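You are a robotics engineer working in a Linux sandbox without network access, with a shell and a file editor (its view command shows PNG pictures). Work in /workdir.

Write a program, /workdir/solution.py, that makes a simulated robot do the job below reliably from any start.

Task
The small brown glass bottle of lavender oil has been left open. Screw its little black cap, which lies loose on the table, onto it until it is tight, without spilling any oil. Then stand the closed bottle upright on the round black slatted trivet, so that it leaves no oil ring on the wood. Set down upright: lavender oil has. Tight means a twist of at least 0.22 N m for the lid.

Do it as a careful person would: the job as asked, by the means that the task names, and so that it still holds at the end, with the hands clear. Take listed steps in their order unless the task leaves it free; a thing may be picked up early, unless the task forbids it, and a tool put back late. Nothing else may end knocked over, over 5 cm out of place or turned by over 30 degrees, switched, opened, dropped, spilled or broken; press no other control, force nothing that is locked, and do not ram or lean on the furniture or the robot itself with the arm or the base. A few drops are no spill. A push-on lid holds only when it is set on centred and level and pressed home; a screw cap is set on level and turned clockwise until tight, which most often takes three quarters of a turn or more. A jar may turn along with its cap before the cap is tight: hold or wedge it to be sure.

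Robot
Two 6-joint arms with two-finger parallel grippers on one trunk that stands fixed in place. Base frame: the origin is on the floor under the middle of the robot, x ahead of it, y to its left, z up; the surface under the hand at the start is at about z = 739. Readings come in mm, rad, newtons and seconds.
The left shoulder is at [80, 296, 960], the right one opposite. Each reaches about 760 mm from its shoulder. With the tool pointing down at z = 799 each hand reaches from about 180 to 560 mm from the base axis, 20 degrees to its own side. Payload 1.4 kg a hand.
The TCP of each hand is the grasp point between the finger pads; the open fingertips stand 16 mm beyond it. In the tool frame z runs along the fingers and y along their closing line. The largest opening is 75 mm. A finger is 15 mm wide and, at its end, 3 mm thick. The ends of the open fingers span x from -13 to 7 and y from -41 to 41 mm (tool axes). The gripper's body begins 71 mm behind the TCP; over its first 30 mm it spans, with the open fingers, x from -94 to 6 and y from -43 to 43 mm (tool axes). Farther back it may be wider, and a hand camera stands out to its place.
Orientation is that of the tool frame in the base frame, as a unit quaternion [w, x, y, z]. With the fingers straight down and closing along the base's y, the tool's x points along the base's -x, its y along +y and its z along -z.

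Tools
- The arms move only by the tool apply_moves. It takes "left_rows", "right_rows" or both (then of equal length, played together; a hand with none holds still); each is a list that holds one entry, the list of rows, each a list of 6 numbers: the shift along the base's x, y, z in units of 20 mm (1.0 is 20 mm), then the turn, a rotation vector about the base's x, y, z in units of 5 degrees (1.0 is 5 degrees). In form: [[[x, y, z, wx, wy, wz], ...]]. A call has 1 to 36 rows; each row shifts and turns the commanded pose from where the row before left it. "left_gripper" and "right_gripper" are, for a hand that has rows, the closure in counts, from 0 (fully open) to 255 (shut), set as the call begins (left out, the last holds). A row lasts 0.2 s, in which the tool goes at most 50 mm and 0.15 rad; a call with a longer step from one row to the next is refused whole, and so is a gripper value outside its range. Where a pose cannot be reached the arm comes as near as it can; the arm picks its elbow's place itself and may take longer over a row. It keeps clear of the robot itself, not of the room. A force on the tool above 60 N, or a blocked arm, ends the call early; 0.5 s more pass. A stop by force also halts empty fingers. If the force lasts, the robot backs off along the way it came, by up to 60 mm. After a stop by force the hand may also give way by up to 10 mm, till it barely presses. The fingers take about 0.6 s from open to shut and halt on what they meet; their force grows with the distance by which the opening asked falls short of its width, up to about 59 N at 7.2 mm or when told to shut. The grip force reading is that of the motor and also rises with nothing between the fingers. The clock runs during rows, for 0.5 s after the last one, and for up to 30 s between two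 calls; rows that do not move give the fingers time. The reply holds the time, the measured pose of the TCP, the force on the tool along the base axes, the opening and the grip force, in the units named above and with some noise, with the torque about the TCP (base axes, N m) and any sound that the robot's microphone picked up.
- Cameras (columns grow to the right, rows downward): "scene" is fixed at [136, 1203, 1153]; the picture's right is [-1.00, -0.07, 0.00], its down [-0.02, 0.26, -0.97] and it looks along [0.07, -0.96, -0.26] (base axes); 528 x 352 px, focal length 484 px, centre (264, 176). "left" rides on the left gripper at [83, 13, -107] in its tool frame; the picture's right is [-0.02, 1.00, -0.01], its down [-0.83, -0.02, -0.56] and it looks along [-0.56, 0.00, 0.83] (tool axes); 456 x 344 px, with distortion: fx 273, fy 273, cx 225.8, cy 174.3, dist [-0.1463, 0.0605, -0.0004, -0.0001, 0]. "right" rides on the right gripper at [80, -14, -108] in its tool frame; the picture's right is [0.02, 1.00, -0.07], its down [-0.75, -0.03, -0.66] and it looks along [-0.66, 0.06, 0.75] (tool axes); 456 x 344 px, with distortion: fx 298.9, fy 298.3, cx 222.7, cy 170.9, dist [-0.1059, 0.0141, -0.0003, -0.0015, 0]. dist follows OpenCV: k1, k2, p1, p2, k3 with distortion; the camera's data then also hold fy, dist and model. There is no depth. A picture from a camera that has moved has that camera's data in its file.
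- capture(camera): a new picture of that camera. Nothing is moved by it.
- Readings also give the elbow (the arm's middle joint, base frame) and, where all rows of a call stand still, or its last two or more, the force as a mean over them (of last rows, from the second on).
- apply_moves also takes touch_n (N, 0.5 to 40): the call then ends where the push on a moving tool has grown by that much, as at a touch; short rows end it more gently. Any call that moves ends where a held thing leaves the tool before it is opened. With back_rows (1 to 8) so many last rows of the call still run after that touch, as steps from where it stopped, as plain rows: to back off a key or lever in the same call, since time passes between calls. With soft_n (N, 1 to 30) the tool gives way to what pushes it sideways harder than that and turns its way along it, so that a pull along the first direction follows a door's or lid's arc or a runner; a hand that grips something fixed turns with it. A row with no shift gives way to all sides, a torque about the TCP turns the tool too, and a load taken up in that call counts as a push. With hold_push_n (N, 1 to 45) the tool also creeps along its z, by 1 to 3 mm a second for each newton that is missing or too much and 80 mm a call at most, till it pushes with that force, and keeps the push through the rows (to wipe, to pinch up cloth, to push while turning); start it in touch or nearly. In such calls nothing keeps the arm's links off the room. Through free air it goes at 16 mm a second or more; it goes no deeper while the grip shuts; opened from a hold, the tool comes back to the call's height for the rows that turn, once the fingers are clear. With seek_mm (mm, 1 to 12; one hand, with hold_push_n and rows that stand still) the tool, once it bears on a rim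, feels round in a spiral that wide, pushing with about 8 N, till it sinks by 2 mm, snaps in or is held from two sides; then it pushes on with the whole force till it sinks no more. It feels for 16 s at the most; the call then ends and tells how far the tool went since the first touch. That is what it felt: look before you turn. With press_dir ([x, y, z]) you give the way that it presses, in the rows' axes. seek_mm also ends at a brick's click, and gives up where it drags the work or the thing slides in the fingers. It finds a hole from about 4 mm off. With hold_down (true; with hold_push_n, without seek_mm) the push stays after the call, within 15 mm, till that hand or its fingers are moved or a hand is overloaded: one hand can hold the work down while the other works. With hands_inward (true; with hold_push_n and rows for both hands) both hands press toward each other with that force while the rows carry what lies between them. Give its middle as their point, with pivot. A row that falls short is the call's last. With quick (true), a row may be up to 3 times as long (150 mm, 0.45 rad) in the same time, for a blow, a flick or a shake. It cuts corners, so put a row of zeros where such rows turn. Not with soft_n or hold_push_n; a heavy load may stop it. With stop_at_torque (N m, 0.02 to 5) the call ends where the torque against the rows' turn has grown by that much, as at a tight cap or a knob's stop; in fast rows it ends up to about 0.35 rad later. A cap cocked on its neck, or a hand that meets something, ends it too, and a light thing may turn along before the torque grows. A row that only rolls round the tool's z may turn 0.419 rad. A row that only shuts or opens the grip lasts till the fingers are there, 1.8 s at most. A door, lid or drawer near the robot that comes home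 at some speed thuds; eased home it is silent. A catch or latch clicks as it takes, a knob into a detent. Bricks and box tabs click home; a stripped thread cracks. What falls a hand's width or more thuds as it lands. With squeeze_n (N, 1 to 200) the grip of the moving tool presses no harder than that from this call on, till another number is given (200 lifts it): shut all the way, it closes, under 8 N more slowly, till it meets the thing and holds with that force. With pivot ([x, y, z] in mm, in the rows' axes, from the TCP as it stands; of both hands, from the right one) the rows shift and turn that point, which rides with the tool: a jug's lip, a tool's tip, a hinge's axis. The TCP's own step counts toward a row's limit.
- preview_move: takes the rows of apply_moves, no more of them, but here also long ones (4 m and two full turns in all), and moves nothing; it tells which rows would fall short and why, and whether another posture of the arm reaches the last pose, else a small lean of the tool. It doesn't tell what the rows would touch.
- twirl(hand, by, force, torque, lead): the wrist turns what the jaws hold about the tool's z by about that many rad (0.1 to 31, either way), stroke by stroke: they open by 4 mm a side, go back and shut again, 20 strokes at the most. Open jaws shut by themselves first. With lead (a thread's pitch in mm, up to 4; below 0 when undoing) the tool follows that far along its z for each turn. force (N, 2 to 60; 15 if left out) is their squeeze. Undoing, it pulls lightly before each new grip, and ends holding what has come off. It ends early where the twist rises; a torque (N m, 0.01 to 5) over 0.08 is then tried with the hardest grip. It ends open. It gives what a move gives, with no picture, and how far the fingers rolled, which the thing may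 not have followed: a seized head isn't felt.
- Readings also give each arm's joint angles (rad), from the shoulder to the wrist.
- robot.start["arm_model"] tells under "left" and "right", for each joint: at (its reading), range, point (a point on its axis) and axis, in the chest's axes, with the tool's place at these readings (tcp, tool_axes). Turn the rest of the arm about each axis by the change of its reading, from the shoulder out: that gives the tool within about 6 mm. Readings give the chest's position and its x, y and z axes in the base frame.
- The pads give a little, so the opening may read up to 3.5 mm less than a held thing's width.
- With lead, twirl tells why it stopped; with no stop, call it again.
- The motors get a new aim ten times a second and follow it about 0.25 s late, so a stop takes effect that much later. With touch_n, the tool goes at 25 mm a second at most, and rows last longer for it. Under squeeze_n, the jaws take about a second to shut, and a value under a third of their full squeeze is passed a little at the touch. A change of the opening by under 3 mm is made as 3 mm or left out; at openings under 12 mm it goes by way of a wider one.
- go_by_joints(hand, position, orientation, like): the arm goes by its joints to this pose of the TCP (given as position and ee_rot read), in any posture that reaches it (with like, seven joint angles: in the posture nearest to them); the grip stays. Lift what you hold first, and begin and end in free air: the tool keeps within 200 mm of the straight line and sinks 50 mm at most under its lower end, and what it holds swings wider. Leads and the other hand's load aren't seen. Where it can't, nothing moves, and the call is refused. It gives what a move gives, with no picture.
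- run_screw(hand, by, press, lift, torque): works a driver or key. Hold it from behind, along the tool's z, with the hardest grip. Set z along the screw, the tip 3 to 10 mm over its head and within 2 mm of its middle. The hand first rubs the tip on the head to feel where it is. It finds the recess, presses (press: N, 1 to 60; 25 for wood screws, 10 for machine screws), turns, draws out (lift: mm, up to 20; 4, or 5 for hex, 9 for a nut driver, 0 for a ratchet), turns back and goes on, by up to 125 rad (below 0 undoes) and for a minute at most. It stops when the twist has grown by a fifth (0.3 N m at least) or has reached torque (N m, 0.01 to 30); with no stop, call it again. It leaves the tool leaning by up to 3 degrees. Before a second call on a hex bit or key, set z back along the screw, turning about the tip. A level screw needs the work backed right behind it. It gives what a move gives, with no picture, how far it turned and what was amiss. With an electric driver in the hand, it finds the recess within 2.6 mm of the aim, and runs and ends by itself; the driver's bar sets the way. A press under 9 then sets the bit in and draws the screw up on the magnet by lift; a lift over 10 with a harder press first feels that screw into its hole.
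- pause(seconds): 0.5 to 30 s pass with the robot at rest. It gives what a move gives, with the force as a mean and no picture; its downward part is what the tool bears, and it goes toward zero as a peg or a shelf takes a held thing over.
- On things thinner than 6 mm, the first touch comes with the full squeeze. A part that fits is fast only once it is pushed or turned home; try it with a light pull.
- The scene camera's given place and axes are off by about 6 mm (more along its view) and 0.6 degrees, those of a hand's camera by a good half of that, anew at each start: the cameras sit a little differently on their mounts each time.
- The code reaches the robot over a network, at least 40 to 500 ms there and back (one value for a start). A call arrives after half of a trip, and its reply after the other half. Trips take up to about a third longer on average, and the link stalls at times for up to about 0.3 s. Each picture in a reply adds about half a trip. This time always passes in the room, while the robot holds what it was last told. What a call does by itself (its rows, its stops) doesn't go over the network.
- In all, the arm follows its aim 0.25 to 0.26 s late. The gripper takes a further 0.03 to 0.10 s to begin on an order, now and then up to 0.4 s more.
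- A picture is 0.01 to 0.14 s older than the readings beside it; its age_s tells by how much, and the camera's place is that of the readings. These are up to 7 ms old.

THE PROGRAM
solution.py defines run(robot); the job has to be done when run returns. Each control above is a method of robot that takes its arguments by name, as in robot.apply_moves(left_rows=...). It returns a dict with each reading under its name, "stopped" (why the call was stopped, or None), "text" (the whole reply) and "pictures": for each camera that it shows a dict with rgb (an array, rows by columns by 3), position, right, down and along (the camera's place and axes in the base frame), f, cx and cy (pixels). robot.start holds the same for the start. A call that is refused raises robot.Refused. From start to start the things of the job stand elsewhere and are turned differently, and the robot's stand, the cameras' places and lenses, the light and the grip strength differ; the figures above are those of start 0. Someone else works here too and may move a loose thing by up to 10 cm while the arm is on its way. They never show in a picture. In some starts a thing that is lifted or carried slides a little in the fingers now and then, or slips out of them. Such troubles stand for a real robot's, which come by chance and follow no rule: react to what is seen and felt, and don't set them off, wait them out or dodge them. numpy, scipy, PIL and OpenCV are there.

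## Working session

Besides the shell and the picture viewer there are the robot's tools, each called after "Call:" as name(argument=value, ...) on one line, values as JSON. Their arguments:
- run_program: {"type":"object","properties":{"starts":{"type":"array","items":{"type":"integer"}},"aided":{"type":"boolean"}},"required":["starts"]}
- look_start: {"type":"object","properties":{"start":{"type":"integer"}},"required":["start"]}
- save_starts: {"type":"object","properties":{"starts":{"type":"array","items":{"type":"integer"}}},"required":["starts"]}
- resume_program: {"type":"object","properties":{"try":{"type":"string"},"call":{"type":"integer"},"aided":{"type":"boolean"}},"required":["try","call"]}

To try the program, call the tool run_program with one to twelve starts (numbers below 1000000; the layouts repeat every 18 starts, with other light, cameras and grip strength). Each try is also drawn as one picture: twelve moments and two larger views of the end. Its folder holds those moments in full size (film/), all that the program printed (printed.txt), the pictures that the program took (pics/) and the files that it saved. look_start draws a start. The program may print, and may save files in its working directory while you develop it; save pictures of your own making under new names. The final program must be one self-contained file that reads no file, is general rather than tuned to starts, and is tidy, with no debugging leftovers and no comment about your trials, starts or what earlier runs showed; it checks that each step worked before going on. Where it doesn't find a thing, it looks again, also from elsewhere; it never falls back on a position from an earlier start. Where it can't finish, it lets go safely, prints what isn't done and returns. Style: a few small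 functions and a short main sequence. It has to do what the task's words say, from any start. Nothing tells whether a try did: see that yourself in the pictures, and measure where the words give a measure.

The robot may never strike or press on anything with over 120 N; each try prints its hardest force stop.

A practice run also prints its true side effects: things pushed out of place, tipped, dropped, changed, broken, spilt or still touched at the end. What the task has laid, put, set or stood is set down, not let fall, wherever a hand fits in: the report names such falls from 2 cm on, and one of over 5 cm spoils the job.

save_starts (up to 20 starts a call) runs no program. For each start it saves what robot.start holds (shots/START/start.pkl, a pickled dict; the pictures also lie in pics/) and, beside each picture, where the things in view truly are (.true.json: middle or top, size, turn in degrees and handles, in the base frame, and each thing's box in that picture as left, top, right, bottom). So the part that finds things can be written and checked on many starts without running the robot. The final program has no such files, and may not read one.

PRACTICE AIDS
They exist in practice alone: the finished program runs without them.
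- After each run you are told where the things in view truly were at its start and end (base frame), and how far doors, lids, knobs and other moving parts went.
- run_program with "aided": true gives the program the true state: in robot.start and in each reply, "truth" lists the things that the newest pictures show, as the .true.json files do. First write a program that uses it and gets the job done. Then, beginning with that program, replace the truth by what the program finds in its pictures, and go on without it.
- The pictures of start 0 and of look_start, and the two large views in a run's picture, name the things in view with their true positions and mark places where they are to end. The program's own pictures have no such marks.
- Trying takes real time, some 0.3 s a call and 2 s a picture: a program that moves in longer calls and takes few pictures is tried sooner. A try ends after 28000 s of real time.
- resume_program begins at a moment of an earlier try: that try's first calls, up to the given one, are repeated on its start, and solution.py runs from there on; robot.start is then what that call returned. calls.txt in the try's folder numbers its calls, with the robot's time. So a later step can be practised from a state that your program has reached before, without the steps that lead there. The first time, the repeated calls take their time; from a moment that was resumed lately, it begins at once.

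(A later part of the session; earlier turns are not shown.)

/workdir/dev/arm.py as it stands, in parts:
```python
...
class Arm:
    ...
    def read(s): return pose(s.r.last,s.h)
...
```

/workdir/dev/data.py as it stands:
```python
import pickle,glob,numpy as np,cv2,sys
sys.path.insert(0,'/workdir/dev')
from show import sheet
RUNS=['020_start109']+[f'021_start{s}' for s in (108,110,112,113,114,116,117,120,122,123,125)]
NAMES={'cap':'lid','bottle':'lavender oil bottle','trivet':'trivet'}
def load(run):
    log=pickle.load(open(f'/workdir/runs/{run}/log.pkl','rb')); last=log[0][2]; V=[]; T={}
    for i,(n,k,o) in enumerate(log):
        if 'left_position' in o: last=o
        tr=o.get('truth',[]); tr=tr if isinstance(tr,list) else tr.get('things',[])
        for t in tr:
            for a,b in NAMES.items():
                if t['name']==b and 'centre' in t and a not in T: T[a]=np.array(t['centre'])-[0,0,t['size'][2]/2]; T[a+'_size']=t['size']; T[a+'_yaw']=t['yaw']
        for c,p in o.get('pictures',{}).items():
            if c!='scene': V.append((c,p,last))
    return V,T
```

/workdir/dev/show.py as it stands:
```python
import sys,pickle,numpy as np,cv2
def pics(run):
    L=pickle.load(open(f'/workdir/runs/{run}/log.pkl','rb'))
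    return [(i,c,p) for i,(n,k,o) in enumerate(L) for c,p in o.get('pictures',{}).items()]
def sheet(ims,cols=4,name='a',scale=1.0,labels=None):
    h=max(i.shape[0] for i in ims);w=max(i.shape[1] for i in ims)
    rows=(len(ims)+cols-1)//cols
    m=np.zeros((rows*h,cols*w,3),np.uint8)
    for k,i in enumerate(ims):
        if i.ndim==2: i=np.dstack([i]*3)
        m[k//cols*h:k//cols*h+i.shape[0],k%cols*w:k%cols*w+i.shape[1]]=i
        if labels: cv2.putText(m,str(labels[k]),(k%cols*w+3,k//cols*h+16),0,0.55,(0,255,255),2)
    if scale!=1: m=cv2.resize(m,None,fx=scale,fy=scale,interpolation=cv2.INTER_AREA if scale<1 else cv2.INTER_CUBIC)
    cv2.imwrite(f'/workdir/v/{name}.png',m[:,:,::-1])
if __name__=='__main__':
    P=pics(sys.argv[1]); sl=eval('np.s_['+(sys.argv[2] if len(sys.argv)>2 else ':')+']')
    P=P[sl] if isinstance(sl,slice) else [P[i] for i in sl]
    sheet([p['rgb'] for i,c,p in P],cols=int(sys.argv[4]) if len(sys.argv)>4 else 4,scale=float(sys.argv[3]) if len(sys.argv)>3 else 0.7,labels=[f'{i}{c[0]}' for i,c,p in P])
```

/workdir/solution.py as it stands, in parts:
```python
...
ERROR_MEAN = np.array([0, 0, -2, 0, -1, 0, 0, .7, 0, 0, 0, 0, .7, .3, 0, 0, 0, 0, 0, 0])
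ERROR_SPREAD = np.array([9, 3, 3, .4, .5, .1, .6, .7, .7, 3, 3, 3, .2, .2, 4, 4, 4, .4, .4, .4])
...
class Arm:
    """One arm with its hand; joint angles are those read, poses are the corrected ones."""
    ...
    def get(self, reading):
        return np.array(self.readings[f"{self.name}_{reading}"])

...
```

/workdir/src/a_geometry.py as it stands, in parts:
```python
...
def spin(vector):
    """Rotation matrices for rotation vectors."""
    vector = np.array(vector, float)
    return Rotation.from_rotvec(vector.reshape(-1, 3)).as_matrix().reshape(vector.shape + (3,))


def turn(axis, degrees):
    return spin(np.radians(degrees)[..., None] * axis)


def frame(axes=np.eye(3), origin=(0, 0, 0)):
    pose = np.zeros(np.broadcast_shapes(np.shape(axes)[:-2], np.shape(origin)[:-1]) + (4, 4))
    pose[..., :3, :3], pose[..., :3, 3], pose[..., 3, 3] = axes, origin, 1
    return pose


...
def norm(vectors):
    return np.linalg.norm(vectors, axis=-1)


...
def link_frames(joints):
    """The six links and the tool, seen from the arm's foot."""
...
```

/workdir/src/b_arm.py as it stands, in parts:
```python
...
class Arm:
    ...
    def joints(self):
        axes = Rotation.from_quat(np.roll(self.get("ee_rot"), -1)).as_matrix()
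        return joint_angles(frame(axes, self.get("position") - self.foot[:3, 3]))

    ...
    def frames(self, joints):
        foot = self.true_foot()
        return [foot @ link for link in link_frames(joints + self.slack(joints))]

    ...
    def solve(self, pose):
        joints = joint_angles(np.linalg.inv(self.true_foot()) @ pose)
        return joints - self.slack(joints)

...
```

```bash
cd /workdir && cat > src/c_vision.py <<'E'


# ---------------------------------------------------------------- seeing

TABLE = 739  # roughly; the pictures tell the true height
NORMALS = (turn(Z, np.arange(0, 360, 10)) @ X)[:, :2]
FINGERTIPS = np.array([[5, -39.3, 16], [5, 39.3, 16]])
DISC = np.array([(x, y, 0) for x in range(-60, 61, 3) for y in range(-60, 61, 3) if np.hypot(x, y) <= 60])
WAVES = np.vstack([turn(Z, np.arange(0, 180, 2)) @ X * 2 * np.pi / pitch for pitch in range(15, 28)])


def sample(image, pixels, order=1):
    return ndimage.map_coordinates(image, [pixels[..., 1] - .5, pixels[..., 0] - .5], order=order, cval=np.nan)


class View:
    """A hand camera's picture, with light and tints measured against the wooden table."""

    def __init__(self, arm, picture):
        self.arm, self.joints, self.opening = arm, arm.joints(), arm.get("opening")
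        axes = Rotation.from_matrix(np.column_stack([picture[k] for k in ("right", "down", "along")])).as_matrix()
        self.mount = np.linalg.inv(arm.foot @ link_frames(self.joints)[-1]) @ frame(axes, picture["position"])
        self.focal = np.array([picture["f"], picture.get("fy", picture["f"])])
        self.centre = np.array([picture["cx"], picture["cy"]])
        self.lens = np.array(picture.get("dist", np.zeros(5)), float)
        red, green, blue = np.moveaxis(np.log(cv2.GaussianBlur(np.float32(picture["rgb"]), (0, 0), .7) + 12), -1, 0)
        tones = np.stack([(red + green) / 2, red - green, green - blue])
        likeness = tones[0] + 3 * tones[2]
        wood = np.median(tones[:, likeness >= np.percentile(likeness, 75)], axis=1)
        self.light, self.red, self.yellow = tones[0] - wood[0], tones[1] - wood[1], tones[2] / max(wood[2], .1)

    def true_mount(self):
        return self.mount @ frame(spin(np.radians(self.arm.error[17:])), self.arm.error[14:17])

    def camera(self):
        return self.arm.frames(self.joints)[-1] @ self.true_mount()

    def project(self, points, camera=None):
        camera = self.camera() if camera is None else camera
        local = (points - camera[:3, 3]) @ camera[:3, :3]
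        x, y = np.moveaxis(local[..., :2] / np.maximum(local[..., 2:], 1), -1, 0)
        k1, k2, p1, p2, k3 = self.lens
        r2 = np.minimum(x * x + y * y, 2)
        gain = 1 + r2 * (k1 + r2 * (k2 + r2 * k3)) + 2 * (p1 * y + p2 * x) * (r2 < 2)
        return np.stack([x * gain + p2 * r2, y * gain + p1 * r2], axis=-1) * self.focal + self.centre

    def point_at(self, pixel, z):
        """Where the line of sight through a pixel is at height z."""
        camera = self.camera()
        flat = cv2.undistortPoints(((pixel - self.centre) / self.focal)[None, None], np.eye(3), self.lens)
        ray = camera[:3, :3] @ np.append(flat, 1)
        return camera[:3, 3] + ray * (z - camera[2, 3]) / ray[2]


@dataclass(eq=False)
class Thing:
    """A round thing: the (radius, height) profile of its dark part, a test of its looks, and where it stands."""
    name: str
    profile: tuple
    looks_right: callable
    sure: float
    foot: np.ndarray = None
    size: float = 1
    sightings: tuple = ()

    def middle(self):
        return Z * np.mean([height for _, height in self.profile])

    def surface(self):
        ring = turn(Z, np.arange(0, 360, 4)) @ X
        return np.vstack([ring * radius * self.size + Z * height for radius, height in self.profile])


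@dataclass
class Sighting:
    view: View
    foot: np.ndarray
    pixel: np.ndarray = None
    size: float = 1
    score: float = 0


def top_warmth(view, thing, foot):
    pixels = view.project(foot + thing.surface()[-90:] * [.8, .8, 1])
    return np.median(10 * sample(view.red, pixels) + sample(view.yellow, pixels))


def black_on_top(view, thing, foot):
    return top_warmth(view, thing, foot) < .4


def brown_on_top(view, thing, foot):
    return top_warmth(view, thing, foot) > .4


def stripes(view, thing, foot):
    """Strength and phase, for each of WAVES, of the wood showing between slats."""
    wood = np.ma.masked_invalid(sample(view.yellow, view.project(foot + thing.middle() + DISC)))
    return np.exp(-1j * WAVES @ DISC.T) @ np.ma.filled(wood - wood.mean(), 0) / len(DISC)


def slatted(view, thing, foot):
    return abs(stripes(view, thing, foot)).max() > .08


def outline(view, thing, foot):
    """The pixel of the thing's middle, and from there the outermost pixel along each of NORMALS."""
    pixels = view.project(foot + np.vstack([thing.middle(), thing.surface()]))
    return pixels[0], pixels[np.argmax(pixels @ NORMALS.T, axis=0)] - pixels[0]


def match(view, thing, foot, reach):
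    """Slide the outline by up to `reach` mm to where it best parts dark from bright; gives score and foot."""
    middle, rim = outline(view, thing, foot)
    radius = (rim * NORMALS).sum(axis=1).mean()
    if radius < 4 or (abs(middle - view.centre) > 1.4 * view.centre).any():
        return 0, foot
    band = np.clip(.16 * radius, 1.5, 6)
    steps = np.arange(0, reach * radius / thing.profile[0][0], band)
    spots = middle + np.stack(np.meshgrid(*[np.union1d(steps, -steps)] * 2), axis=-1).reshape(-1, 1, 2)
    inside, outside = (sample(view.light, spots + rim + way * band * NORMALS, 0) for way in (-1, 1))
    scores = np.nan_to_num(np.clip((outside - inside) / .5, -1, 1) * (outside > -1.1)).mean(axis=1)
    return scores.max(), view.point_at(spots[scores.argmax(), 0], (foot + thing.middle())[2]) - thing.middle()


def fit_edges(view, thing, foot):
    """Fit the outline's place and size to the nearest edges; the score is the share of it that is borne out."""
    size = 1
    for span in (.3, .2, .1):
        middle, rim = outline(view, thing, foot)
        support = (rim * NORMALS).sum(axis=1)
        width = max(span * min(support.mean(), 35), 2)
        offsets = np.linspace(-width, width, 41)
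        probes = (middle + size * rim)[:, None] + offsets[:, None] * NORMALS[:, None]
        inside, outside = (np.exp(sample(view.light, probes + way * NORMALS[:, None])) for way in (-1, 1))
        rise = np.nan_to_num(outside - inside)
        found, clear = offsets[rise.argmax(axis=1)], rise.max(axis=1) > .07
        terms, fit = np.column_stack([NORMALS, support / support.mean()]), np.zeros(3)
        for tolerance in (width, width / 2, width / 4, width / 5):
            weights = clear / (1 + ((found - terms @ fit) / tolerance)**2)**2
            fit = np.linalg.solve(terms.T * weights @ terms + np.diag([.01, .01, .3]), terms.T * weights @ found)
        pixel, size = middle + fit[:2], size + fit[2] / support.mean()
        foot = view.point_at(pixel, (foot + thing.middle())[2]) - thing.middle()
    share = np.mean(clear & (abs(found - terms @ fit) < .6 + .025 * support.mean()))
    alike = share > .3 and abs(size - 1) < .17 and thing.looks_right(view, thing, foot)
    return Sighting(view, foot, pixel, size * thing.size, share * alike)


def sight(view, thing, feet, reach):
    """The best sighting of the thing within `reach` mm of any of the given places."""
    matches = sorted((match(view, thing, foot, reach) for foot in feet), key=lambda m: -m[0])
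    sightings = [fit_edges(view, thing, foot) for score, foot in matches[:4] if score > .25]
    return max(sightings, key=lambda s: s.score, default=Sighting(view, feet[0]))


def locate(thing, views, feet, reach):
    """Put the thing where most views agree that it stands; gives their summed scores."""
    seen = [s for s in (sight(view, thing, feet, reach) for view in views) if s.score > thing.sure]
    groups = [[other for other in seen if norm(other.foot - s.foot) < 60] for s in seen]
    thing.sightings = tuple(max(groups, key=lambda group: sum(s.score for s in group), default=()))
    if seen:
        thing.foot = np.median([s.foot for s in thing.sightings], axis=0)
    return sum(s.score for s in thing.sightings)


def find_fingertips(views):
    """Pixels of the open fingertips: the ends of what stays dark in all of one hand's views."""
    rows, columns = np.nonzero(cv2.resize(np.max([view.light for view in views], axis=0), None, fx=3, fy=3) < -.6)
    dark = (np.column_stack([columns, rows]) + .5) / 3
    tips = []
    for tip in FINGERTIPS:
        end, back = views[0].project(np.array([tip, tip * [1, 1.04, 0]]), views[0].mount)
        near = dark[norm(dark - end) < 30]
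        along = near @ (end - back) / norm(end - back)
        tips.append(near[along > along.max() - 1].mean(axis=0) if len(near) else end)
    return np.array(tips)


def calibrate(arms, views, things):
    """Fit the arms' errors, the things' places and the table's height to all sightings."""
    groups = [[view for view in views if view.arm is arm and view.opening > 73] for arm in arms]
    tips = [(group[0], find_fingertips(group)) for group in groups if len(group) > 3]

    def misfits(values):
        for arm, part in zip(arms, values[:40].reshape(2, -1)):
            arm.error = ERROR_MEAN + ERROR_SPREAD * part
        errors = [np.ravel(view.project(FINGERTIPS, view.true_mount()) - pixels) / 1.5 for view, pixels in tips]
        cameras = {view: view.camera() for view in views}
        for thing, spot in zip(things, values[41:].reshape(-1, 2)):
            thing.foot = np.append(spot, values[40])
            middle = thing.foot + thing.middle()
            errors += [(s.view.project(middle, cameras[s.view]) - s.pixel) * s.score**3 / .7 for s in thing.sightings]
        errors = np.concatenate(errors)
        return np.concatenate([errors / (1 + (errors / 3)**2)**.3, values[:40], [(values[40] - TABLE) / 10]])

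    start = [(arm.error - ERROR_MEAN) / ERROR_SPREAD for arm in arms]
    start += [things[0].foot[2:]] + [thing.foot[:2] for thing in things]
    misfits(least_squares(misfits, np.concatenate(start), ftol=3e-3, max_nfev=25).x)
E
cat > dev/t4.py <<'E'
from data import *
import time
for f in sorted(glob.glob('/workdir/src/[abc]*.py')): exec(open(f).read())
np.set_printoptions(precision=1, suppress=True, linewidth=170)
yes=lambda *a: True
TH=dict(cap=Thing('cap',((11.2,0),(11.2,17.5)),yes,.8),bottle=Thing('bottle',((15.6,38),(15.6,47),(13.2,54),(8.8,77),(8.3,80)),yes,.7),trivet=Thing('trivet',((90,12),(90,16)),yes,.4))
rows=[]
for run in RUNS:
    V,T=load(run); t0=time.time()
    feet=[np.array([x,y,739.]) for x in range(200,800,80) for y in range(-480,481,80)]
    for i,(c,p,o) in enumerate(V):
        v=View(Arm(None,o,c),p)
        for k,t in TH.items():
            tr=T.get(k,np.array([705,15,743.]))
            for F in ([tr],[f for f in feet if norm(f-tr)>110]):
                s=sight(v,t,F,45); d=norm(s.foot-tr)
                if s.score>(.33 if k=='trivet' else .55): rows.append((k,d<50,s.score,abs(stripes(v,t,s.foot)).max() if k=='trivet' else top_warmth(v,t,s.foot),s.size))
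for k in TH:
    for g in (True,False):
        a=np.array([r[2:] for r in rows if r[0]==k and r[1]==g]); 
        if len(a): print(k,g,len(a),np.nanpercentile(a,[0,10,50,90,100],axis=0).T.round(2).tolist())
        if not g: print(a[np.argsort(-a[:,0])[:6],:2].round(2).tolist())
E
cd dev && python3 t4.py
```

```text
cap True 138 [[0.61, 0.92, 1.0, 1.0, 1.0], [-0.86, -0.62, -0.3, 0.02, 0.37], [0.87, 0.96, 0.99, 1.01, 1.04]]
cap False 94 [[0.56, 0.56, 0.64, 0.81, 0.92], [-0.98, -0.37, 1.0, 1.76, 3.58], [0.85, 0.89, 0.96, 1.13, 1.17]]
[[0.92, 0.9], [0.89, 1.47], [0.89, 1.43], [0.86, 1.47], [0.83, 1.36], [0.83, 1.33]]
bottle True 127 [[0.56, 0.74, 0.92, 1.0, 1.0], [0.51, 0.87, 1.27, 1.86, 2.36], [0.91, 0.95, 0.98, 1.01, 1.12]]
bottle False 57 [[0.56, 0.56, 0.61, 0.69, 0.83], [-1.22, -1.0, -0.62, 2.29, 5.0], [0.86, 0.91, 1.02, 1.14, 1.16]]
[[0.83, -0.53], [0.75, -0.8], [0.69, -0.75], [0.69, -0.76], [0.69, -0.66], [0.69, -0.99]]
trivet True 88 [[0.33, 0.36, 0.54, 0.81, 0.97], [0.01, 0.04, 0.11, 0.18, 0.23], [0.9, 0.93, 0.99, 1.09, 1.14]]
trivet False 90 [[0.33, 0.33, 0.36, 0.48, 0.86], [0.0, 0.01, 0.02, 0.04, 0.2], [0.83, 0.88, 0.96, 1.07, 1.15]]
[[0.86, 0.2], [0.78, 0.15], [0.69, 0.15], [0.69, 0.14], [0.64, 0.16], [0.53, 0.04]]
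```

```bash
cd /workdir && ls -la . src dev && cat src/a_geometry.py src/b_arm.py
```

```text
.:
total 56
drwxr-xr-x  9 agent agent  4096 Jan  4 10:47 .
drwxr-xr-x 22 root  root   4096 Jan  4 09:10 ..
drwxr-xr-x  2 agent agent  4096 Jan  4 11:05 dev
drwxr-xr-x  2 agent agent  4096 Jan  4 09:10 pics
drwxr-xr-x 38 agent agent  4096 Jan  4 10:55 runs
drwxr-xr-x 34 agent agent  4096 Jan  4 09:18 shots
-rw-r--r--  1 agent agent 13818 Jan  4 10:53 solution.py
drwxr-xr-x  2 agent agent  4096 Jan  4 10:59 src
drwxr-xr-x  3 agent agent  4096 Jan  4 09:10 start0
drwxr-xr-x  2 agent agent  4096 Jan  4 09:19 v

dev:
total 160
drwxr-xr-x 2 agent agent 4096 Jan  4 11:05 .
drwxr-xr-x 9 agent agent 4096 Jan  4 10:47 ..
-rw-r--r-- 1 agent agent 2545 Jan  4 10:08 arm.py
-rw-r--r-- 1 agent agent 3431 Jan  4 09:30 base.py
-rw-r--r-- 1 agent agent   45 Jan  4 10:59 build.sh
-rw-r--r-- 1 agent agent 1082 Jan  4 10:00 cal.py
-rw-r--r-- 1 agent agent 5606 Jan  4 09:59 calib.json
-rw-r--r-- 1 agent agent 1624 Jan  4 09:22 camtrue.py
-rw-r--r-- 1 agent agent  858 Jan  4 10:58 data.py
-rw-r--r-- 1 agent agent  864 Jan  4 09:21 e1.py
-rw-r--r-- 1 agent agent 1636 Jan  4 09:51 e2.py
-rw-r--r-- 1 agent agent 1345 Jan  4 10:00 e3.py
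-rw-r--r-- 1 agent agent  384 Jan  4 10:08 e4.py
-rw-r--r-- 1 agent agent 1670 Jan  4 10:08 e4lib.py
-rw-r--r-- 1 agent agent  971 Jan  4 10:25 e5.py
-rw-r--r-- 1 agent agent  688 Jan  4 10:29 e6.py
-rw-r--r-- 1 agent agent  844 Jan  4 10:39 e7.py
-rw-r--r-- 1 agent agent  928 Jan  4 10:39 e7lib.py
-rw-r--r-- 1 agent agent  881 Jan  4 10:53 e8.py
-rw-r--r-- 1 agent agent 3456 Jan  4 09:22 edgefit.py
-rw-r--r-- 1 agent agent 1625 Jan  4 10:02 grid.py
-rw-r--r-- 1 agent agent  772 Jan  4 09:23 jfit.py
-rw-r--r-- 1 agent agent  703 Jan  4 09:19 kin0.py
-rw-r--r-- 1 agent agent   21 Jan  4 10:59 norun.py
-rw-r--r-- 1 agent agent 1158 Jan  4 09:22 show.py
-rw-r--r-- 1 agent agent 1170 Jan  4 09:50 stiff.py
-rw-r--r-- 1 agent agent  349 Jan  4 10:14 t1.py
-rw-r--r-- 1 agent agent  853 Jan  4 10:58 t2.py
-rw-r--r-- 1 agent agent  551 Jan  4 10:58 t3.py
-rw-r--r-- 1 agent agent 1233 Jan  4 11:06 t4.py
-rw-r--r-- 1 agent agent 1657 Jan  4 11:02 t5.py
-rw-r--r-- 1 agent agent  556 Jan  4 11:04 t6.py
-rw-r--r-- 1 agent agent 1411 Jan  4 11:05 t7.py
-rw-r--r-- 1 agent agent 1362 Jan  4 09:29 tfit.py
-rw-r--r-- 1 agent agent 2134 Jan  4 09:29 tfit2.py
-rw-r--r-- 1 agent agent  947 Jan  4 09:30 tfit3.py
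-rw-r--r-- 1 agent agent  818 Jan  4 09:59 tfit4.py
-rw-r--r-- 1 agent agent 2809 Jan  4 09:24 vis0.py
-rw-r--r-- 1 agent agent 1027 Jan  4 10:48 wrap.py

src:
total 36
drwxr-xr-x 2 agent agent 4096 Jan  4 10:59 .
drwxr-xr-x 9 agent agent 4096 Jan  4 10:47 ..
-rw-r--r-- 1 agent agent 3706 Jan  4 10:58 a_geometry.py
-rw-r--r-- 1 agent agent 3829 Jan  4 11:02 b_arm.py
-rw-r--r-- 1 agent agent 9738 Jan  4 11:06 c_vision.py
-rw-r--r-- 1 agent agent 5249 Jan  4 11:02 d_plan.py
"""Screw the black cap onto the lavender oil bottle, then stand the bottle on the trivet.

Lengths are in mm. Poses are 4 x 4 matrices; the geometric helpers take stacks of them.
"""
from dataclasses import dataclass

import cv2
import numpy as np
from scipy import ndimage
from scipy.optimize import least_squares
from scipy.spatial.distance import cdist
from scipy.spatial.transform import Rotation

X, Y, Z = np.eye(3)


class Setback(Exception):
    """A step did not work out; the message says what was seen or felt."""


# ---------------------------------------------------------------- geometry

def spin(vector):
    """Rotation matrices for rotation vectors."""
    vector = np.array(vector, float)
    return Rotation.from_rotvec(vector.reshape(-1, 3)).as_matrix().reshape(vector.shape + (3,))


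def turn(axis, degrees):
    return spin(np.radians(degrees)[..., None] * axis)


def frame(axes=np.eye(3), origin=(0, 0, 0)):
    pose = np.zeros(np.broadcast_shapes(np.shape(axes)[:-2], np.shape(origin)[:-1]) + (4, 4))
    pose[..., :3, :3], pose[..., :3, 3], pose[..., 3, 3] = axes, origin, 1
    return pose


def place(pose, points):
    """Points given in a pose's own axes, in the outer frame."""
    return (pose[..., :3, :3] @ np.asarray(points, float)[..., None])[..., 0] + pose[..., :3, 3]


def norm(vectors):
    return np.linalg.norm(vectors, axis=-1)


def hand_pose(point, yaw, pitch, grip=(0, 0, 0)):
    """Tool point `grip` at `point`, fingers toward `yaw` and `pitch` below level, camera on top."""
    axes = turn(Z, yaw) @ turn(Y, pitch) @ np.array([[0, 0, 1], [0, -1, 0], [1, 0, 0]])
    return frame(axes, point - axes @ np.asarray(grip, float))


def raised(pose, height):
    return frame(origin=np.asarray(height, float)[..., None] * Z) @ pose


# ---------------------------------------------------------------- kinematics

JOINT_AXES = np.array([Z, Y, Y, Y, Z, X])
LINKS = np.array([[0, 0, 0], [20, 0, 0], [0, 0, 264], [245, 0, 60], [74, 0, 0], [0, 0, 0]])
FLANGE = frame(turn(Y, 90), [166.4, 0, -44])
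JOINT_LOW = np.array([-2.0, -.6, -1.15, -1.536, -1.536, -2.059])
JOINT_HIGH = np.array([2.0, 2.059, 1.483, 1.536, 1.536, 2.059])


def link_frames(joints):
    """The six links and the tool, seen from the arm's foot."""
    steps = frame(spin(joints[..., None] * JOINT_AXES), LINKS)
    frames = [steps[..., 0, :, :]]
    for i in range(1, 6):
        frames.append(frames[-1] @ steps[..., i, :, :])
    return frames + [frames[-1] @ FLANGE]


def joint_angles(pose):
    """Inverse kinematics; a pose beyond reach gives an elbow beyond its limit."""
    wrist = pose @ np.linalg.inv(FLANGE)
    x, y, z = np.moveaxis(wrist[..., :3, 3], -1, 0)
    yaw = np.arctan2(y, x)
    axes = spin(-yaw[..., None] * Z) @ wrist[..., :3, :3]
    pitch = np.arctan2(-axes[..., 2, 0], axes[..., 0, 0])
    out, up = np.hypot(x, y) - 20 - 74 * np.cos(pitch), z + 74 * np.sin(pitch)
    upper, fore = norm(LINKS[2:4])
    bend = np.arccos(np.clip((out**2 + up**2 - upper**2 - fore**2) / (2 * upper * fore), -1, 1))
    shoulder = np.arctan2(out, up) - np.arctan2(fore * np.sin(bend), upper + fore * np.cos(bend))
    elbow = bend - np.arctan2(245, 60)
    return np.stack([yaw, shoulder, elbow, pitch - shoulder - elbow,
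                     np.arcsin(np.clip(axes[..., 1, 0], -1, 1)),
                     np.arctan2(-axes[..., 1, 2], axes[..., 1, 1])], axis=-1)


def rows_between(path):
    """The rows of apply_moves that lead through a path of joint angles."""
    poses = link_frames(path)[-1]
    turns = Rotation.from_matrix(poses[1:, :3, :3] @ np.linalg.inv(poses[:-1, :3, :3]))
    return np.hstack([np.diff(poses[:, :3, 3], axis=0) / 20, turns.as_rotvec(degrees=True) / 5])


# ---------------------------------------------------------------- arms

# What the readings may be off by: foot shift and tilt, joint offsets, wrist sag, camera shift and turn.
ERROR_MEAN = np.array([0, 0, -2, 0, -1, 0, 0, .7, 0, 0, 0, 0, .7, .3, 0, 0, 0, 0, 0, 0])
ERROR_SPREAD = np.array([4, 3, 3, .4, .5, .1, .6, .7, .7, 3, 3, 3, .2, .2, 4, 4, 4, .4, .4, .4])
# A quiver as wide as each joint's friction band keeps the joints from sticking.
DITHER = np.radians([.35, .9, -1.0, .7, .45, .45])
SETTLE_ROWS = 6


class Arm:
    """One arm with its hand; joint angles are those read, poses are the corrected ones."""

    def __init__(self, robot, readings, name):
        self.robot, self.readings, self.name = robot, readings, name
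        self.side = 1 if name == "left" else -1
        self.foot = frame(origin=[60, 300 * self.side, 960])
        self.error = ERROR_MEAN
        self.aimed = self.joints()

    def get(self, reading):
        return np.array(self.readings[f"{self.name}_{reading}"])

    def joints(self):
        axes = Rotation.from_quat(np.roll(self.get("ee_rot"), -1)).as_matrix()
        return joint_angles(frame(axes, self.get("position") - self.foot[:3, 3]))

    def true_foot(self):
        shift = self.error[:3] + self.error[9] * np.array([3.7, 0, -.9])
        return self.foot @ frame(spin(np.radians(self.error[3:6])), shift)

    def slack(self, joints):
        pitch = joints[..., 1:4].sum(axis=-1)
        slack = self.error[6:12] + np.zeros_like(joints)
        slack[..., 3] += self.error[12] * np.cos(pitch)
        slack[..., 4] -= self.error[13] * np.sin(pitch) * np.sin(joints[..., 4])
        return np.radians(slack)

    def frames(self, joints):
        foot = self.true_foot()
        return [foot @ link for link in link_frames(joints + self.slack(joints))]

    def pose(self):
        return self.frames(self.joints())[-1]

    def solve(self, pose):
        joints = joint_angles(np.linalg.inv(self.true_foot()) @ pose)
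        return joints - self.slack(joints)

    def send(self, rows, **options):
        self.readings.update(self.robot.apply_moves(**{f"{self.name}_rows": [rows]}, **options))
        if self.readings["stopped"]:
            self.aimed = self.joints()
            raise Setback(f"the {self.name} arm was stopped ({self.readings['stopped']})")

    def follow(self, path, dither=True, touching=False):
        """Run through joint angles, one row each, and settle at the last."""
        path = np.vstack([path] + [path[-1]] * SETTLE_ROWS)
        togo = np.arange(len(path))[::-1]
        quiver = (-1)**togo * (togo > 0) * (dither | (togo < SETTLE_ROWS))
        rows = rows_between(np.vstack([self.aimed, path + np.outer(quiver, DITHER)]))
        for first in range(0, len(rows), 36):
            self.send(rows[first:first + 36].tolist())
        self.aimed = path[-1] if touching else self.joints()

    def glide(self, pose, step=5, touching=False):
        """Move the tool along a straight line."""
        start = self.frames(self.aimed)[-1]
        shift = pose[:3, 3] - start[:3, 3]
        swing = Rotation.from_matrix(pose[:3, :3] @ start[:3, :3].T).as_rotvec()
        share = np.linspace(0, 1, 2 + int(max(norm(shift), 80 * norm(swing)) / step))[1:, None]
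        line = frame(spin(share * swing) @ start[:3, :3], start[:3, 3] + share * shift)
        self.follow(self.solve(line), touching=touching)

    def settle_at(self, pose):
        """Reach a pose in free air, correcting for sag."""
        for _ in range(4):
            self.glide(pose)
            if norm(self.pose()[:3, 3] - pose[:3, 3]) < 1.2:
                break

    def grip(self, opening, **options):
        options[f"{self.name}_gripper"] = round(255 * (1 - opening / 75))
        self.send([[0.0] * 6] * 2, **options)
        return float(self.get("opening"))
```

```bash
cd /workdir && cat src/c_vision.py src/d_plan.py && cat dev/build.sh dev/wrap.py
```

```text
# ---------------------------------------------------------------- seeing

TABLE = 739  # roughly; the pictures tell the true height
NORMALS = (turn(Z, np.arange(0, 360, 10)) @ X)[:, :2]
FINGERTIPS = np.array([[5, -39.3, 16], [5, 39.3, 16]])
DISC = np.array([(x, y, 0) for x in range(-60, 61, 3) for y in range(-60, 61, 3) if np.hypot(x, y) <= 60])
WAVES = np.vstack([turn(Z, np.arange(0, 180, 2)) @ X * 2 * np.pi / pitch for pitch in range(15, 28)])


def sample(image, pixels, order=1):
    return ndimage.map_coordinates(image, [pixels[..., 1] - .5, pixels[..., 0] - .5], order=order, cval=np.nan)


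class View:
    """A hand camera's picture, with light and tints measured against the wooden table."""

    def __init__(self, arm, picture):
        self.arm, self.joints, self.opening = arm, arm.joints(), arm.get("opening")
        axes = Rotation.from_matrix(np.column_stack([picture[k] for k in ("right", "down", "along")])).as_matrix()
        self.mount = np.linalg.inv(arm.foot @ link_frames(self.joints)[-1]) @ frame(axes, picture["position"])
        self.focal = np.array([picture["f"], picture.get("fy", picture["f"])])
        self.centre = np.array([picture["cx"], picture["cy"]])
        self.lens = np.array(picture.get("dist", np.zeros(5)), float)
        red, green, blue = np.moveaxis(np.log(cv2.GaussianBlur(np.float32(picture["rgb"]), (0, 0), .7) + 12), -1, 0)
        tones = np.stack([(red + green) / 2, red - green, green - blue])
        likeness = tones[0] + 3 * tones[2]
        wood = np.median(tones[:, likeness >= np.percentile(likeness, 75)], axis=1)
        self.light, self.red, self.yellow = tones[0] - wood[0], tones[1] - wood[1], tones[2] / max(wood[2], .1)

    def true_mount(self):
        return self.mount @ frame(spin(np.radians(self.arm.error[17:])), self.arm.error[14:17])

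    def camera(self):
        return self.arm.frames(self.joints)[-1] @ self.true_mount()

    def project(self, points, camera=None):
        camera = self.camera() if camera is None else camera
        local = (points - camera[:3, 3]) @ camera[:3, :3]
        x, y = np.moveaxis(local[..., :2] / np.maximum(local[..., 2:], 1), -1, 0)
        k1, k2, p1, p2, k3 = self.lens
        r2 = np.minimum(x * x + y * y, 2)
        gain = 1 + r2 * (k1 + r2 * (k2 + r2 * k3)) + 2 * (p1 * y + p2 * x) * (r2 < 2)
        return np.stack([x * gain + p2 * r2, y * gain + p1 * r2], axis=-1) * self.focal + self.centre

    def point_at(self, pixel, z):
        """Where the line of sight through a pixel is at height z."""
        camera = self.camera()
        flat = cv2.undistortPoints(((pixel - self.centre) / self.focal)[None, None], np.eye(3), self.lens)
        ray = camera[:3, :3] @ np.append(flat, 1)
        return camera[:3, 3] + ray * (z - camera[2, 3]) / ray[2]


@dataclass(eq=False)
class Thing:
    """A round thing: the (radius, height) profile of its dark part, a test of its looks, and where it stands."""
    name: str
    profile: tuple
    looks_right: callable
    sure: float
    foot: np.ndarray = None
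    size: float = 1
    sightings: tuple = ()

    def middle(self):
        return Z * np.mean([height for _, height in self.profile])

    def surface(self):
        ring = turn(Z, np.arange(0, 360, 4)) @ X
        return np.vstack([ring * radius * self.size + Z * height for radius, height in self.profile])


@dataclass
class Sighting:
    view: View
    foot: np.ndarray
    pixel: np.ndarray = None
    size: float = 1
    score: float = 0


def top_warmth(view, thing, foot):
    pixels = view.project(foot + thing.surface()[-90:] * [.8, .8, 1])
    return np.median(10 * sample(view.red, pixels) + sample(view.yellow, pixels))


def black_on_top(view, thing, foot):
    return top_warmth(view, thing, foot) < .4


def brown_on_top(view, thing, foot):
    return top_warmth(view, thing, foot) > .4


def stripes(view, thing, foot):
    """Strength and phase, for each of WAVES, of the wood showing between slats."""
    wood = np.ma.masked_invalid(sample(view.yellow, view.project(foot + thing.middle() + DISC)))
    return np.exp(-1j * WAVES @ DISC.T) @ np.ma.filled(wood - wood.mean(), 0) / len(DISC)


def slatted(view, thing, foot):
    return abs(stripes(view, thing, foot)).max() > .08


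def outline(view, thing, foot):
    """The pixel of the thing's middle, and from there the outermost pixel along each of NORMALS."""
    pixels = view.project(foot + np.vstack([thing.middle(), thing.surface()]))
    return pixels[0], pixels[np.argmax(pixels @ NORMALS.T, axis=0)] - pixels[0]


def match(view, thing, foot, reach):
    """Slide the outline by up to `reach` mm to where it best parts dark from bright; gives score and foot."""
    middle, rim = outline(view, thing, foot)
    radius = (rim * NORMALS).sum(axis=1).mean()
    if radius < 4 or (abs(middle - view.centre) > 1.4 * view.centre).any():
        return 0, foot
    band = np.clip(.16 * radius, 1.5, 6)
    steps = np.arange(0, reach * radius / thing.profile[0][0], band)
    spots = middle + np.stack(np.meshgrid(*[np.union1d(steps, -steps)] * 2), axis=-1).reshape(-1, 1, 2)
    inside, outside = (sample(view.light, spots + rim + way * band * NORMALS, 0) for way in (-1, 1))
    scores = np.nan_to_num(np.clip((outside - inside) / .5, -1, 1) * (outside > -1.1)).mean(axis=1)
    return scores.max(), view.point_at(spots[scores.argmax(), 0], (foot + thing.middle())[2]) - thing.middle()


def fit_edges(view, thing, foot):
    """Fit the outline's place and size to the nearest edges; the score is the share of it that is borne out."""
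    size = 1
    for span in (.3, .2, .1):
        middle, rim = outline(view, thing, foot)
        support = (rim * NORMALS).sum(axis=1)
        width = max(span * min(support.mean(), 35), 2)
        offsets = np.linspace(-width, width, 41)
        probes = (middle + size * rim)[:, None] + offsets[:, None] * NORMALS[:, None]
        inside, outside = (np.exp(sample(view.light, probes + way * NORMALS[:, None])) for way in (-1, 1))
        rise = np.nan_to_num(outside - inside)
        found, clear = offsets[rise.argmax(axis=1)], rise.max(axis=1) > .07
        terms, fit = np.column_stack([NORMALS, support / support.mean()]), np.zeros(3)
        for tolerance in (width, width / 2, width / 4, width / 5):
            weights = clear / (1 + ((found - terms @ fit) / tolerance)**2)**2
            fit = np.linalg.solve(terms.T * weights @ terms + np.diag([.01, .01, .3]), terms.T * weights @ found)
        pixel, size = middle + fit[:2], size + fit[2] / support.mean()
        foot = view.point_at(pixel, (foot + thing.middle())[2]) - thing.middle()
    share = np.mean(clear & (abs(found - terms @ fit) < .6 + .025 * support.mean()))
    alike = share > .3 and abs(size - 1) < .17 and thing.looks_right(view, thing, foot)
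    return Sighting(view, foot, pixel, size * thing.size, share * alike)


def sight(view, thing, feet, reach):
    """The best sighting of the thing within `reach` mm of any of the given places."""
    matches = sorted((match(view, thing, foot, reach) for foot in feet), key=lambda m: -m[0])
    sightings = [fit_edges(view, thing, foot) for score, foot in matches[:4] if score > .25]
    return max(sightings, key=lambda s: s.score, default=Sighting(view, feet[0]))


def locate(thing, views, feet, reach):
    """Put the thing where most views agree that it stands; gives their summed scores."""
    seen = [s for s in (sight(view, thing, feet, reach) for view in views) if s.score > thing.sure]
    groups = [[other for other in seen if norm(other.foot - s.foot) < 60] for s in seen]
    thing.sightings = tuple(max(groups, key=lambda group: sum(s.score for s in group), default=()))
    if seen:
        thing.foot = np.median([s.foot for s in thing.sightings], axis=0)
    return sum(s.score for s in thing.sightings)


def find_fingertips(views):
    """Pixels of the open fingertips: the ends of what stays dark in all of one hand's views."""
    rows, columns = np.nonzero(cv2.resize(np.max([view.light for view in views], axis=0), None, fx=3, fy=3) < -.6)
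    dark = (np.column_stack([columns, rows]) + .5) / 3
    tips = []
    for tip in FINGERTIPS:
        end, back = views[0].project(np.array([tip, tip * [1, 1.04, 0]]), views[0].mount)
        near = dark[norm(dark - end) < 30]
        along = near @ (end - back) / norm(end - back)
        tips.append(near[along > along.max() - 1].mean(axis=0) if len(near) else end)
    return np.array(tips)


def calibrate(arms, views, things):
    """Fit the arms' errors, the things' places and the table's height to all sightings."""
    groups = [[view for view in views if view.arm is arm and view.opening > 73] for arm in arms]
    tips = [(group[0], find_fingertips(group)) for group in groups if len(group) > 3]

    def misfits(values):
        for arm, part in zip(arms, values[:40].reshape(2, -1)):
            arm.error = ERROR_MEAN + ERROR_SPREAD * part
        errors = [np.ravel(view.project(FINGERTIPS, view.true_mount()) - pixels) / 1.5 for view, pixels in tips]
        cameras = {view: view.camera() for view in views}
        for thing, spot in zip(things, values[41:].reshape(-1, 2)):
            thing.foot = np.append(spot, values[40])
            middle = thing.foot + thing.middle()
            errors += [(s.view.project(middle, cameras[s.view]) - s.pixel) * s.score**3 / .7 for s in thing.sightings]
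        errors = np.concatenate(errors)
        return np.concatenate([errors / (1 + (errors / 3)**2)**.3, values[:40], [(values[40] - TABLE) / 10]])

    start = [(arm.error - ERROR_MEAN) / ERROR_SPREAD for arm in arms]
    start += [things[0].foot[2:]] + [thing.foot[:2] for thing in things]
    misfits(least_squares(misfits, np.concatenate(start), ftol=3e-3, max_nfev=25).x)


# ---------------------------------------------------------------- keeping clear

CELL = 10
GRID = np.stack(np.meshgrid(np.arange(0, 901, CELL), np.arange(-700, 701, CELL), [0], indexing="ij"), -1)[:, :, 0]
LEVELS = np.arange(5, 400, CELL)
FINGER_POINTS = [(-1, 2, 9), (-20, 5, -9), (-40, 8, -29), (-65, 8, -44), (-90, 8, -57), (0, 6, -20), (0, 13, -48)]
ARM_BALLS = [(2, 0, 0, 0, 45), (2, 60, 0, 55, 35), (2, 120, 0, 60, 35), (2, 180, 0, 60, 35),
             (3, 0, 0, 0, 42), (3, 35, 0, 50, 35), (3, 74, 0, 40, 34), (3, 74, 0, 75, 36),
             (6, -44, 0, -166, 38), (6, -44, 0, -135, 34), (6, -44, 0, -105, 34)]


def balls(arm, joints, opening):
    """Centres and radii of balls that cover the arm; the fingers come last."""
    parts = np.array(
        ARM_BALLS + [(6, x, y, -78, 15) for x in (-80, -44, -8) for y in (-30, 30)]
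        + [(6, 86, 10 * arm.side, -115, 19), (6, 55, 8 * arm.side, -121, 9), (6, 22, 5 * arm.side, -121, 9)]
        + [(6, x, way * (y + opening / 2), z, 8) for x, y, z in FINGER_POINTS for way in (-1, 1)])
    frames = np.stack(arm.frames(joints), axis=-3)[..., parts[:, 0].astype(int), :, :]
    return place(frames, parts[:, 1:4]), parts[:, 4]


def height_map(views, table):
    """How high things can be over each cell: a line of sight that ends on bare wood passes over them."""
    points = GRID[:, :, None] + np.outer(table + LEVELS - CELL / 2, Z)
    free = np.zeros(points.shape[:-1], bool)
    for view in views:
        wood = (abs(view.red + .02) < .06) & (abs(view.yellow - 1.04) < .26) & (view.light > -.9)
        patches, _ = ndimage.label(ndimage.binary_erosion(wood, iterations=2))
        wood = (patches > 0) & (np.bincount(patches.ravel())[patches] > 4000)
        free |= sample(np.float32(wood), view.project(points), 0) > 0
    return np.where(free.any(axis=-1), CELL * free.argmax(axis=-1), LEVELS[-1])


class Room:
    """Distances to the robot's beam and to whatever stands on the table, given as a map of heights."""

    def __init__(self, table, heights):
        self.corner = GRID[0, 0] + Z * (table + LEVELS[0])
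        x, y, z = GRID[..., :1], GRID[..., 1:2], table + LEVELS
        beam = (x <= 160) & (abs(y) <= 440) & (z < 865)
        posts = (np.hypot(x - 60, abs(y) - 300) < 60) & (z < 1020) | (np.hypot(x - 40, y) < 50)
        self.distance = CELL * (ndimage.distance_transform_edt((LEVELS > heights[..., None]) & ~beam & ~posts) - .5)

    def clearance(self, arm, joints, opening=75, other=None):
        """Least room that postures leave: to obstacles, to the other arm and (scaled) to joint limits."""
        centres, radii = balls(arm, joints, opening)
        cells = np.moveaxis((centres - self.corner) / CELL, -1, 0)
        gaps = ndimage.map_coordinates(self.distance, cells, order=1, mode="nearest")
        if other:
            others, sizes = balls(other, other.joints(), other.get("opening"))
            gaps = np.minimum(gaps, (cdist(centres.reshape(-1, 3), others) - sizes).min(axis=1).reshape(gaps.shape))
        spare = np.minimum(joints - JOINT_LOW, JOINT_HIGH - joints).min(axis=-1)
        return np.minimum((gaps - radii).min(axis=-1), 200 * (spare - .03))


def joint_path(start, goal):
    """Joint angles from start to goal, in steps that fit a row."""
    rows = rows_between(np.linspace(start, goal, 11))
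    return np.linspace(start, goal, 2 + int(10 * max(norm(rows[:, :3]).max() / 1.8, norm(rows[:, 3:]).max() / 1.5)))[1:]


def travel(arm, other, room, goal):
    """Go to a posture through free air, by way of a detour where the direct way is tight."""
    spread = np.linspace(0, .7, 150)[:, None] * [.5, .7, .7, 1, 1, 1]
    vias = (arm.aimed + goal) / 2 + spread * np.random.default_rng(0).normal(size=spread.shape)
    paths = np.concatenate([np.linspace(arm.aimed, vias, 12), np.linspace(vias, goal, 12)])
    clear = room.clearance(arm, paths, arm.get("opening"), other)
    centres, radii = balls(arm, paths, arm.get("opening"))
    clear = np.minimum(clear, (centres[..., 2] - radii).min(axis=-1) - room.corner[2])
    best = np.argmin((np.maximum(35 - clear, 0)**2).sum(axis=0) + 100 * norm(vias - vias[0]))
    if clear[:, best].min() < min(3, clear[0, 0] - 5):
        raise Setback(f"the {arm.name} arm has no clear way")
    arm.follow(np.vstack([joint_path(arm.aimed, vias[best]), joint_path(vias[best], goal)]), dither=False)


def rest_posture(arm):
    return arm.solve(hand_pose(np.array([330, 320 * arm.side, 1000]), 180, 95))


def viewpoint(arm, other, room, target, taken):
    """A high posture that shows the target above the fingers, unlike the postures already taken."""
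    yaw, lean, bearing = (a.ravel() for a in np.meshgrid(range(0, 360, 20), [0, 10, 20, 30, 45], range(0, 360, 30)))
    tilts = spin(np.radians(lean)[:, None] * (turn(Z, bearing) @ X))
    eye = np.array([83, 0, -107])
    sights = frame(tilts, target) @ hand_pose(np.outer(370 / tilts[:, 2, 2], Z), yaw, 67, eye)
    joints = arm.solve(sights)
    novelty = cdist(joints, taken).min(axis=1) if taken else -.3 * norm(joints[:, 4:])
    score = np.where(room.clearance(arm, joints, other=other) > 25, np.minimum(novelty, 1.5) - (lean / 35)**2, -np.inf)
    return joints[np.argmax(score)] if np.isfinite(score.max()) else None
cd /workdir; cat src/*.py "$@" > solution.py


# ---- practice wrapper
import pickle, traceback, time
np.set_printoptions(precision=1, suppress=True, linewidth=170)
class Log:
    def __init__(s, robot):
        s.r = robot; s.log = [("start", {}, robot.start)]; s.Refused = robot.Refused; s.start = robot.start
    def __getattr__(s, n):
        def f(**k):
            o = getattr(s.r, n)(**k); s.log.append((n, k, o))
            ex=[l for l in o['text'].split('\n') if not l.startswith(('left_','right_','time','chest','taken','right joints','left joints','stops so far'))]
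            if n=='apply_moves' and ex: print('!!',len(s.log)-1,str(ex)[:250])
            return o
        return f
def truth(o, name):
    for t in o.get("truth", []) if isinstance(o.get("truth"), list) else o.get("truth", {}).get("things", []):
        if t["name"] == name and "centre" in t: return t
_run = run
def run(robot):
    global LOG
    LOG = r = Log(robot)
    try: _run(r)
    except Exception: print(traceback.format_exc()[-700:])
    pickle.dump(r.log, open("log.pkl", "wb"))
```

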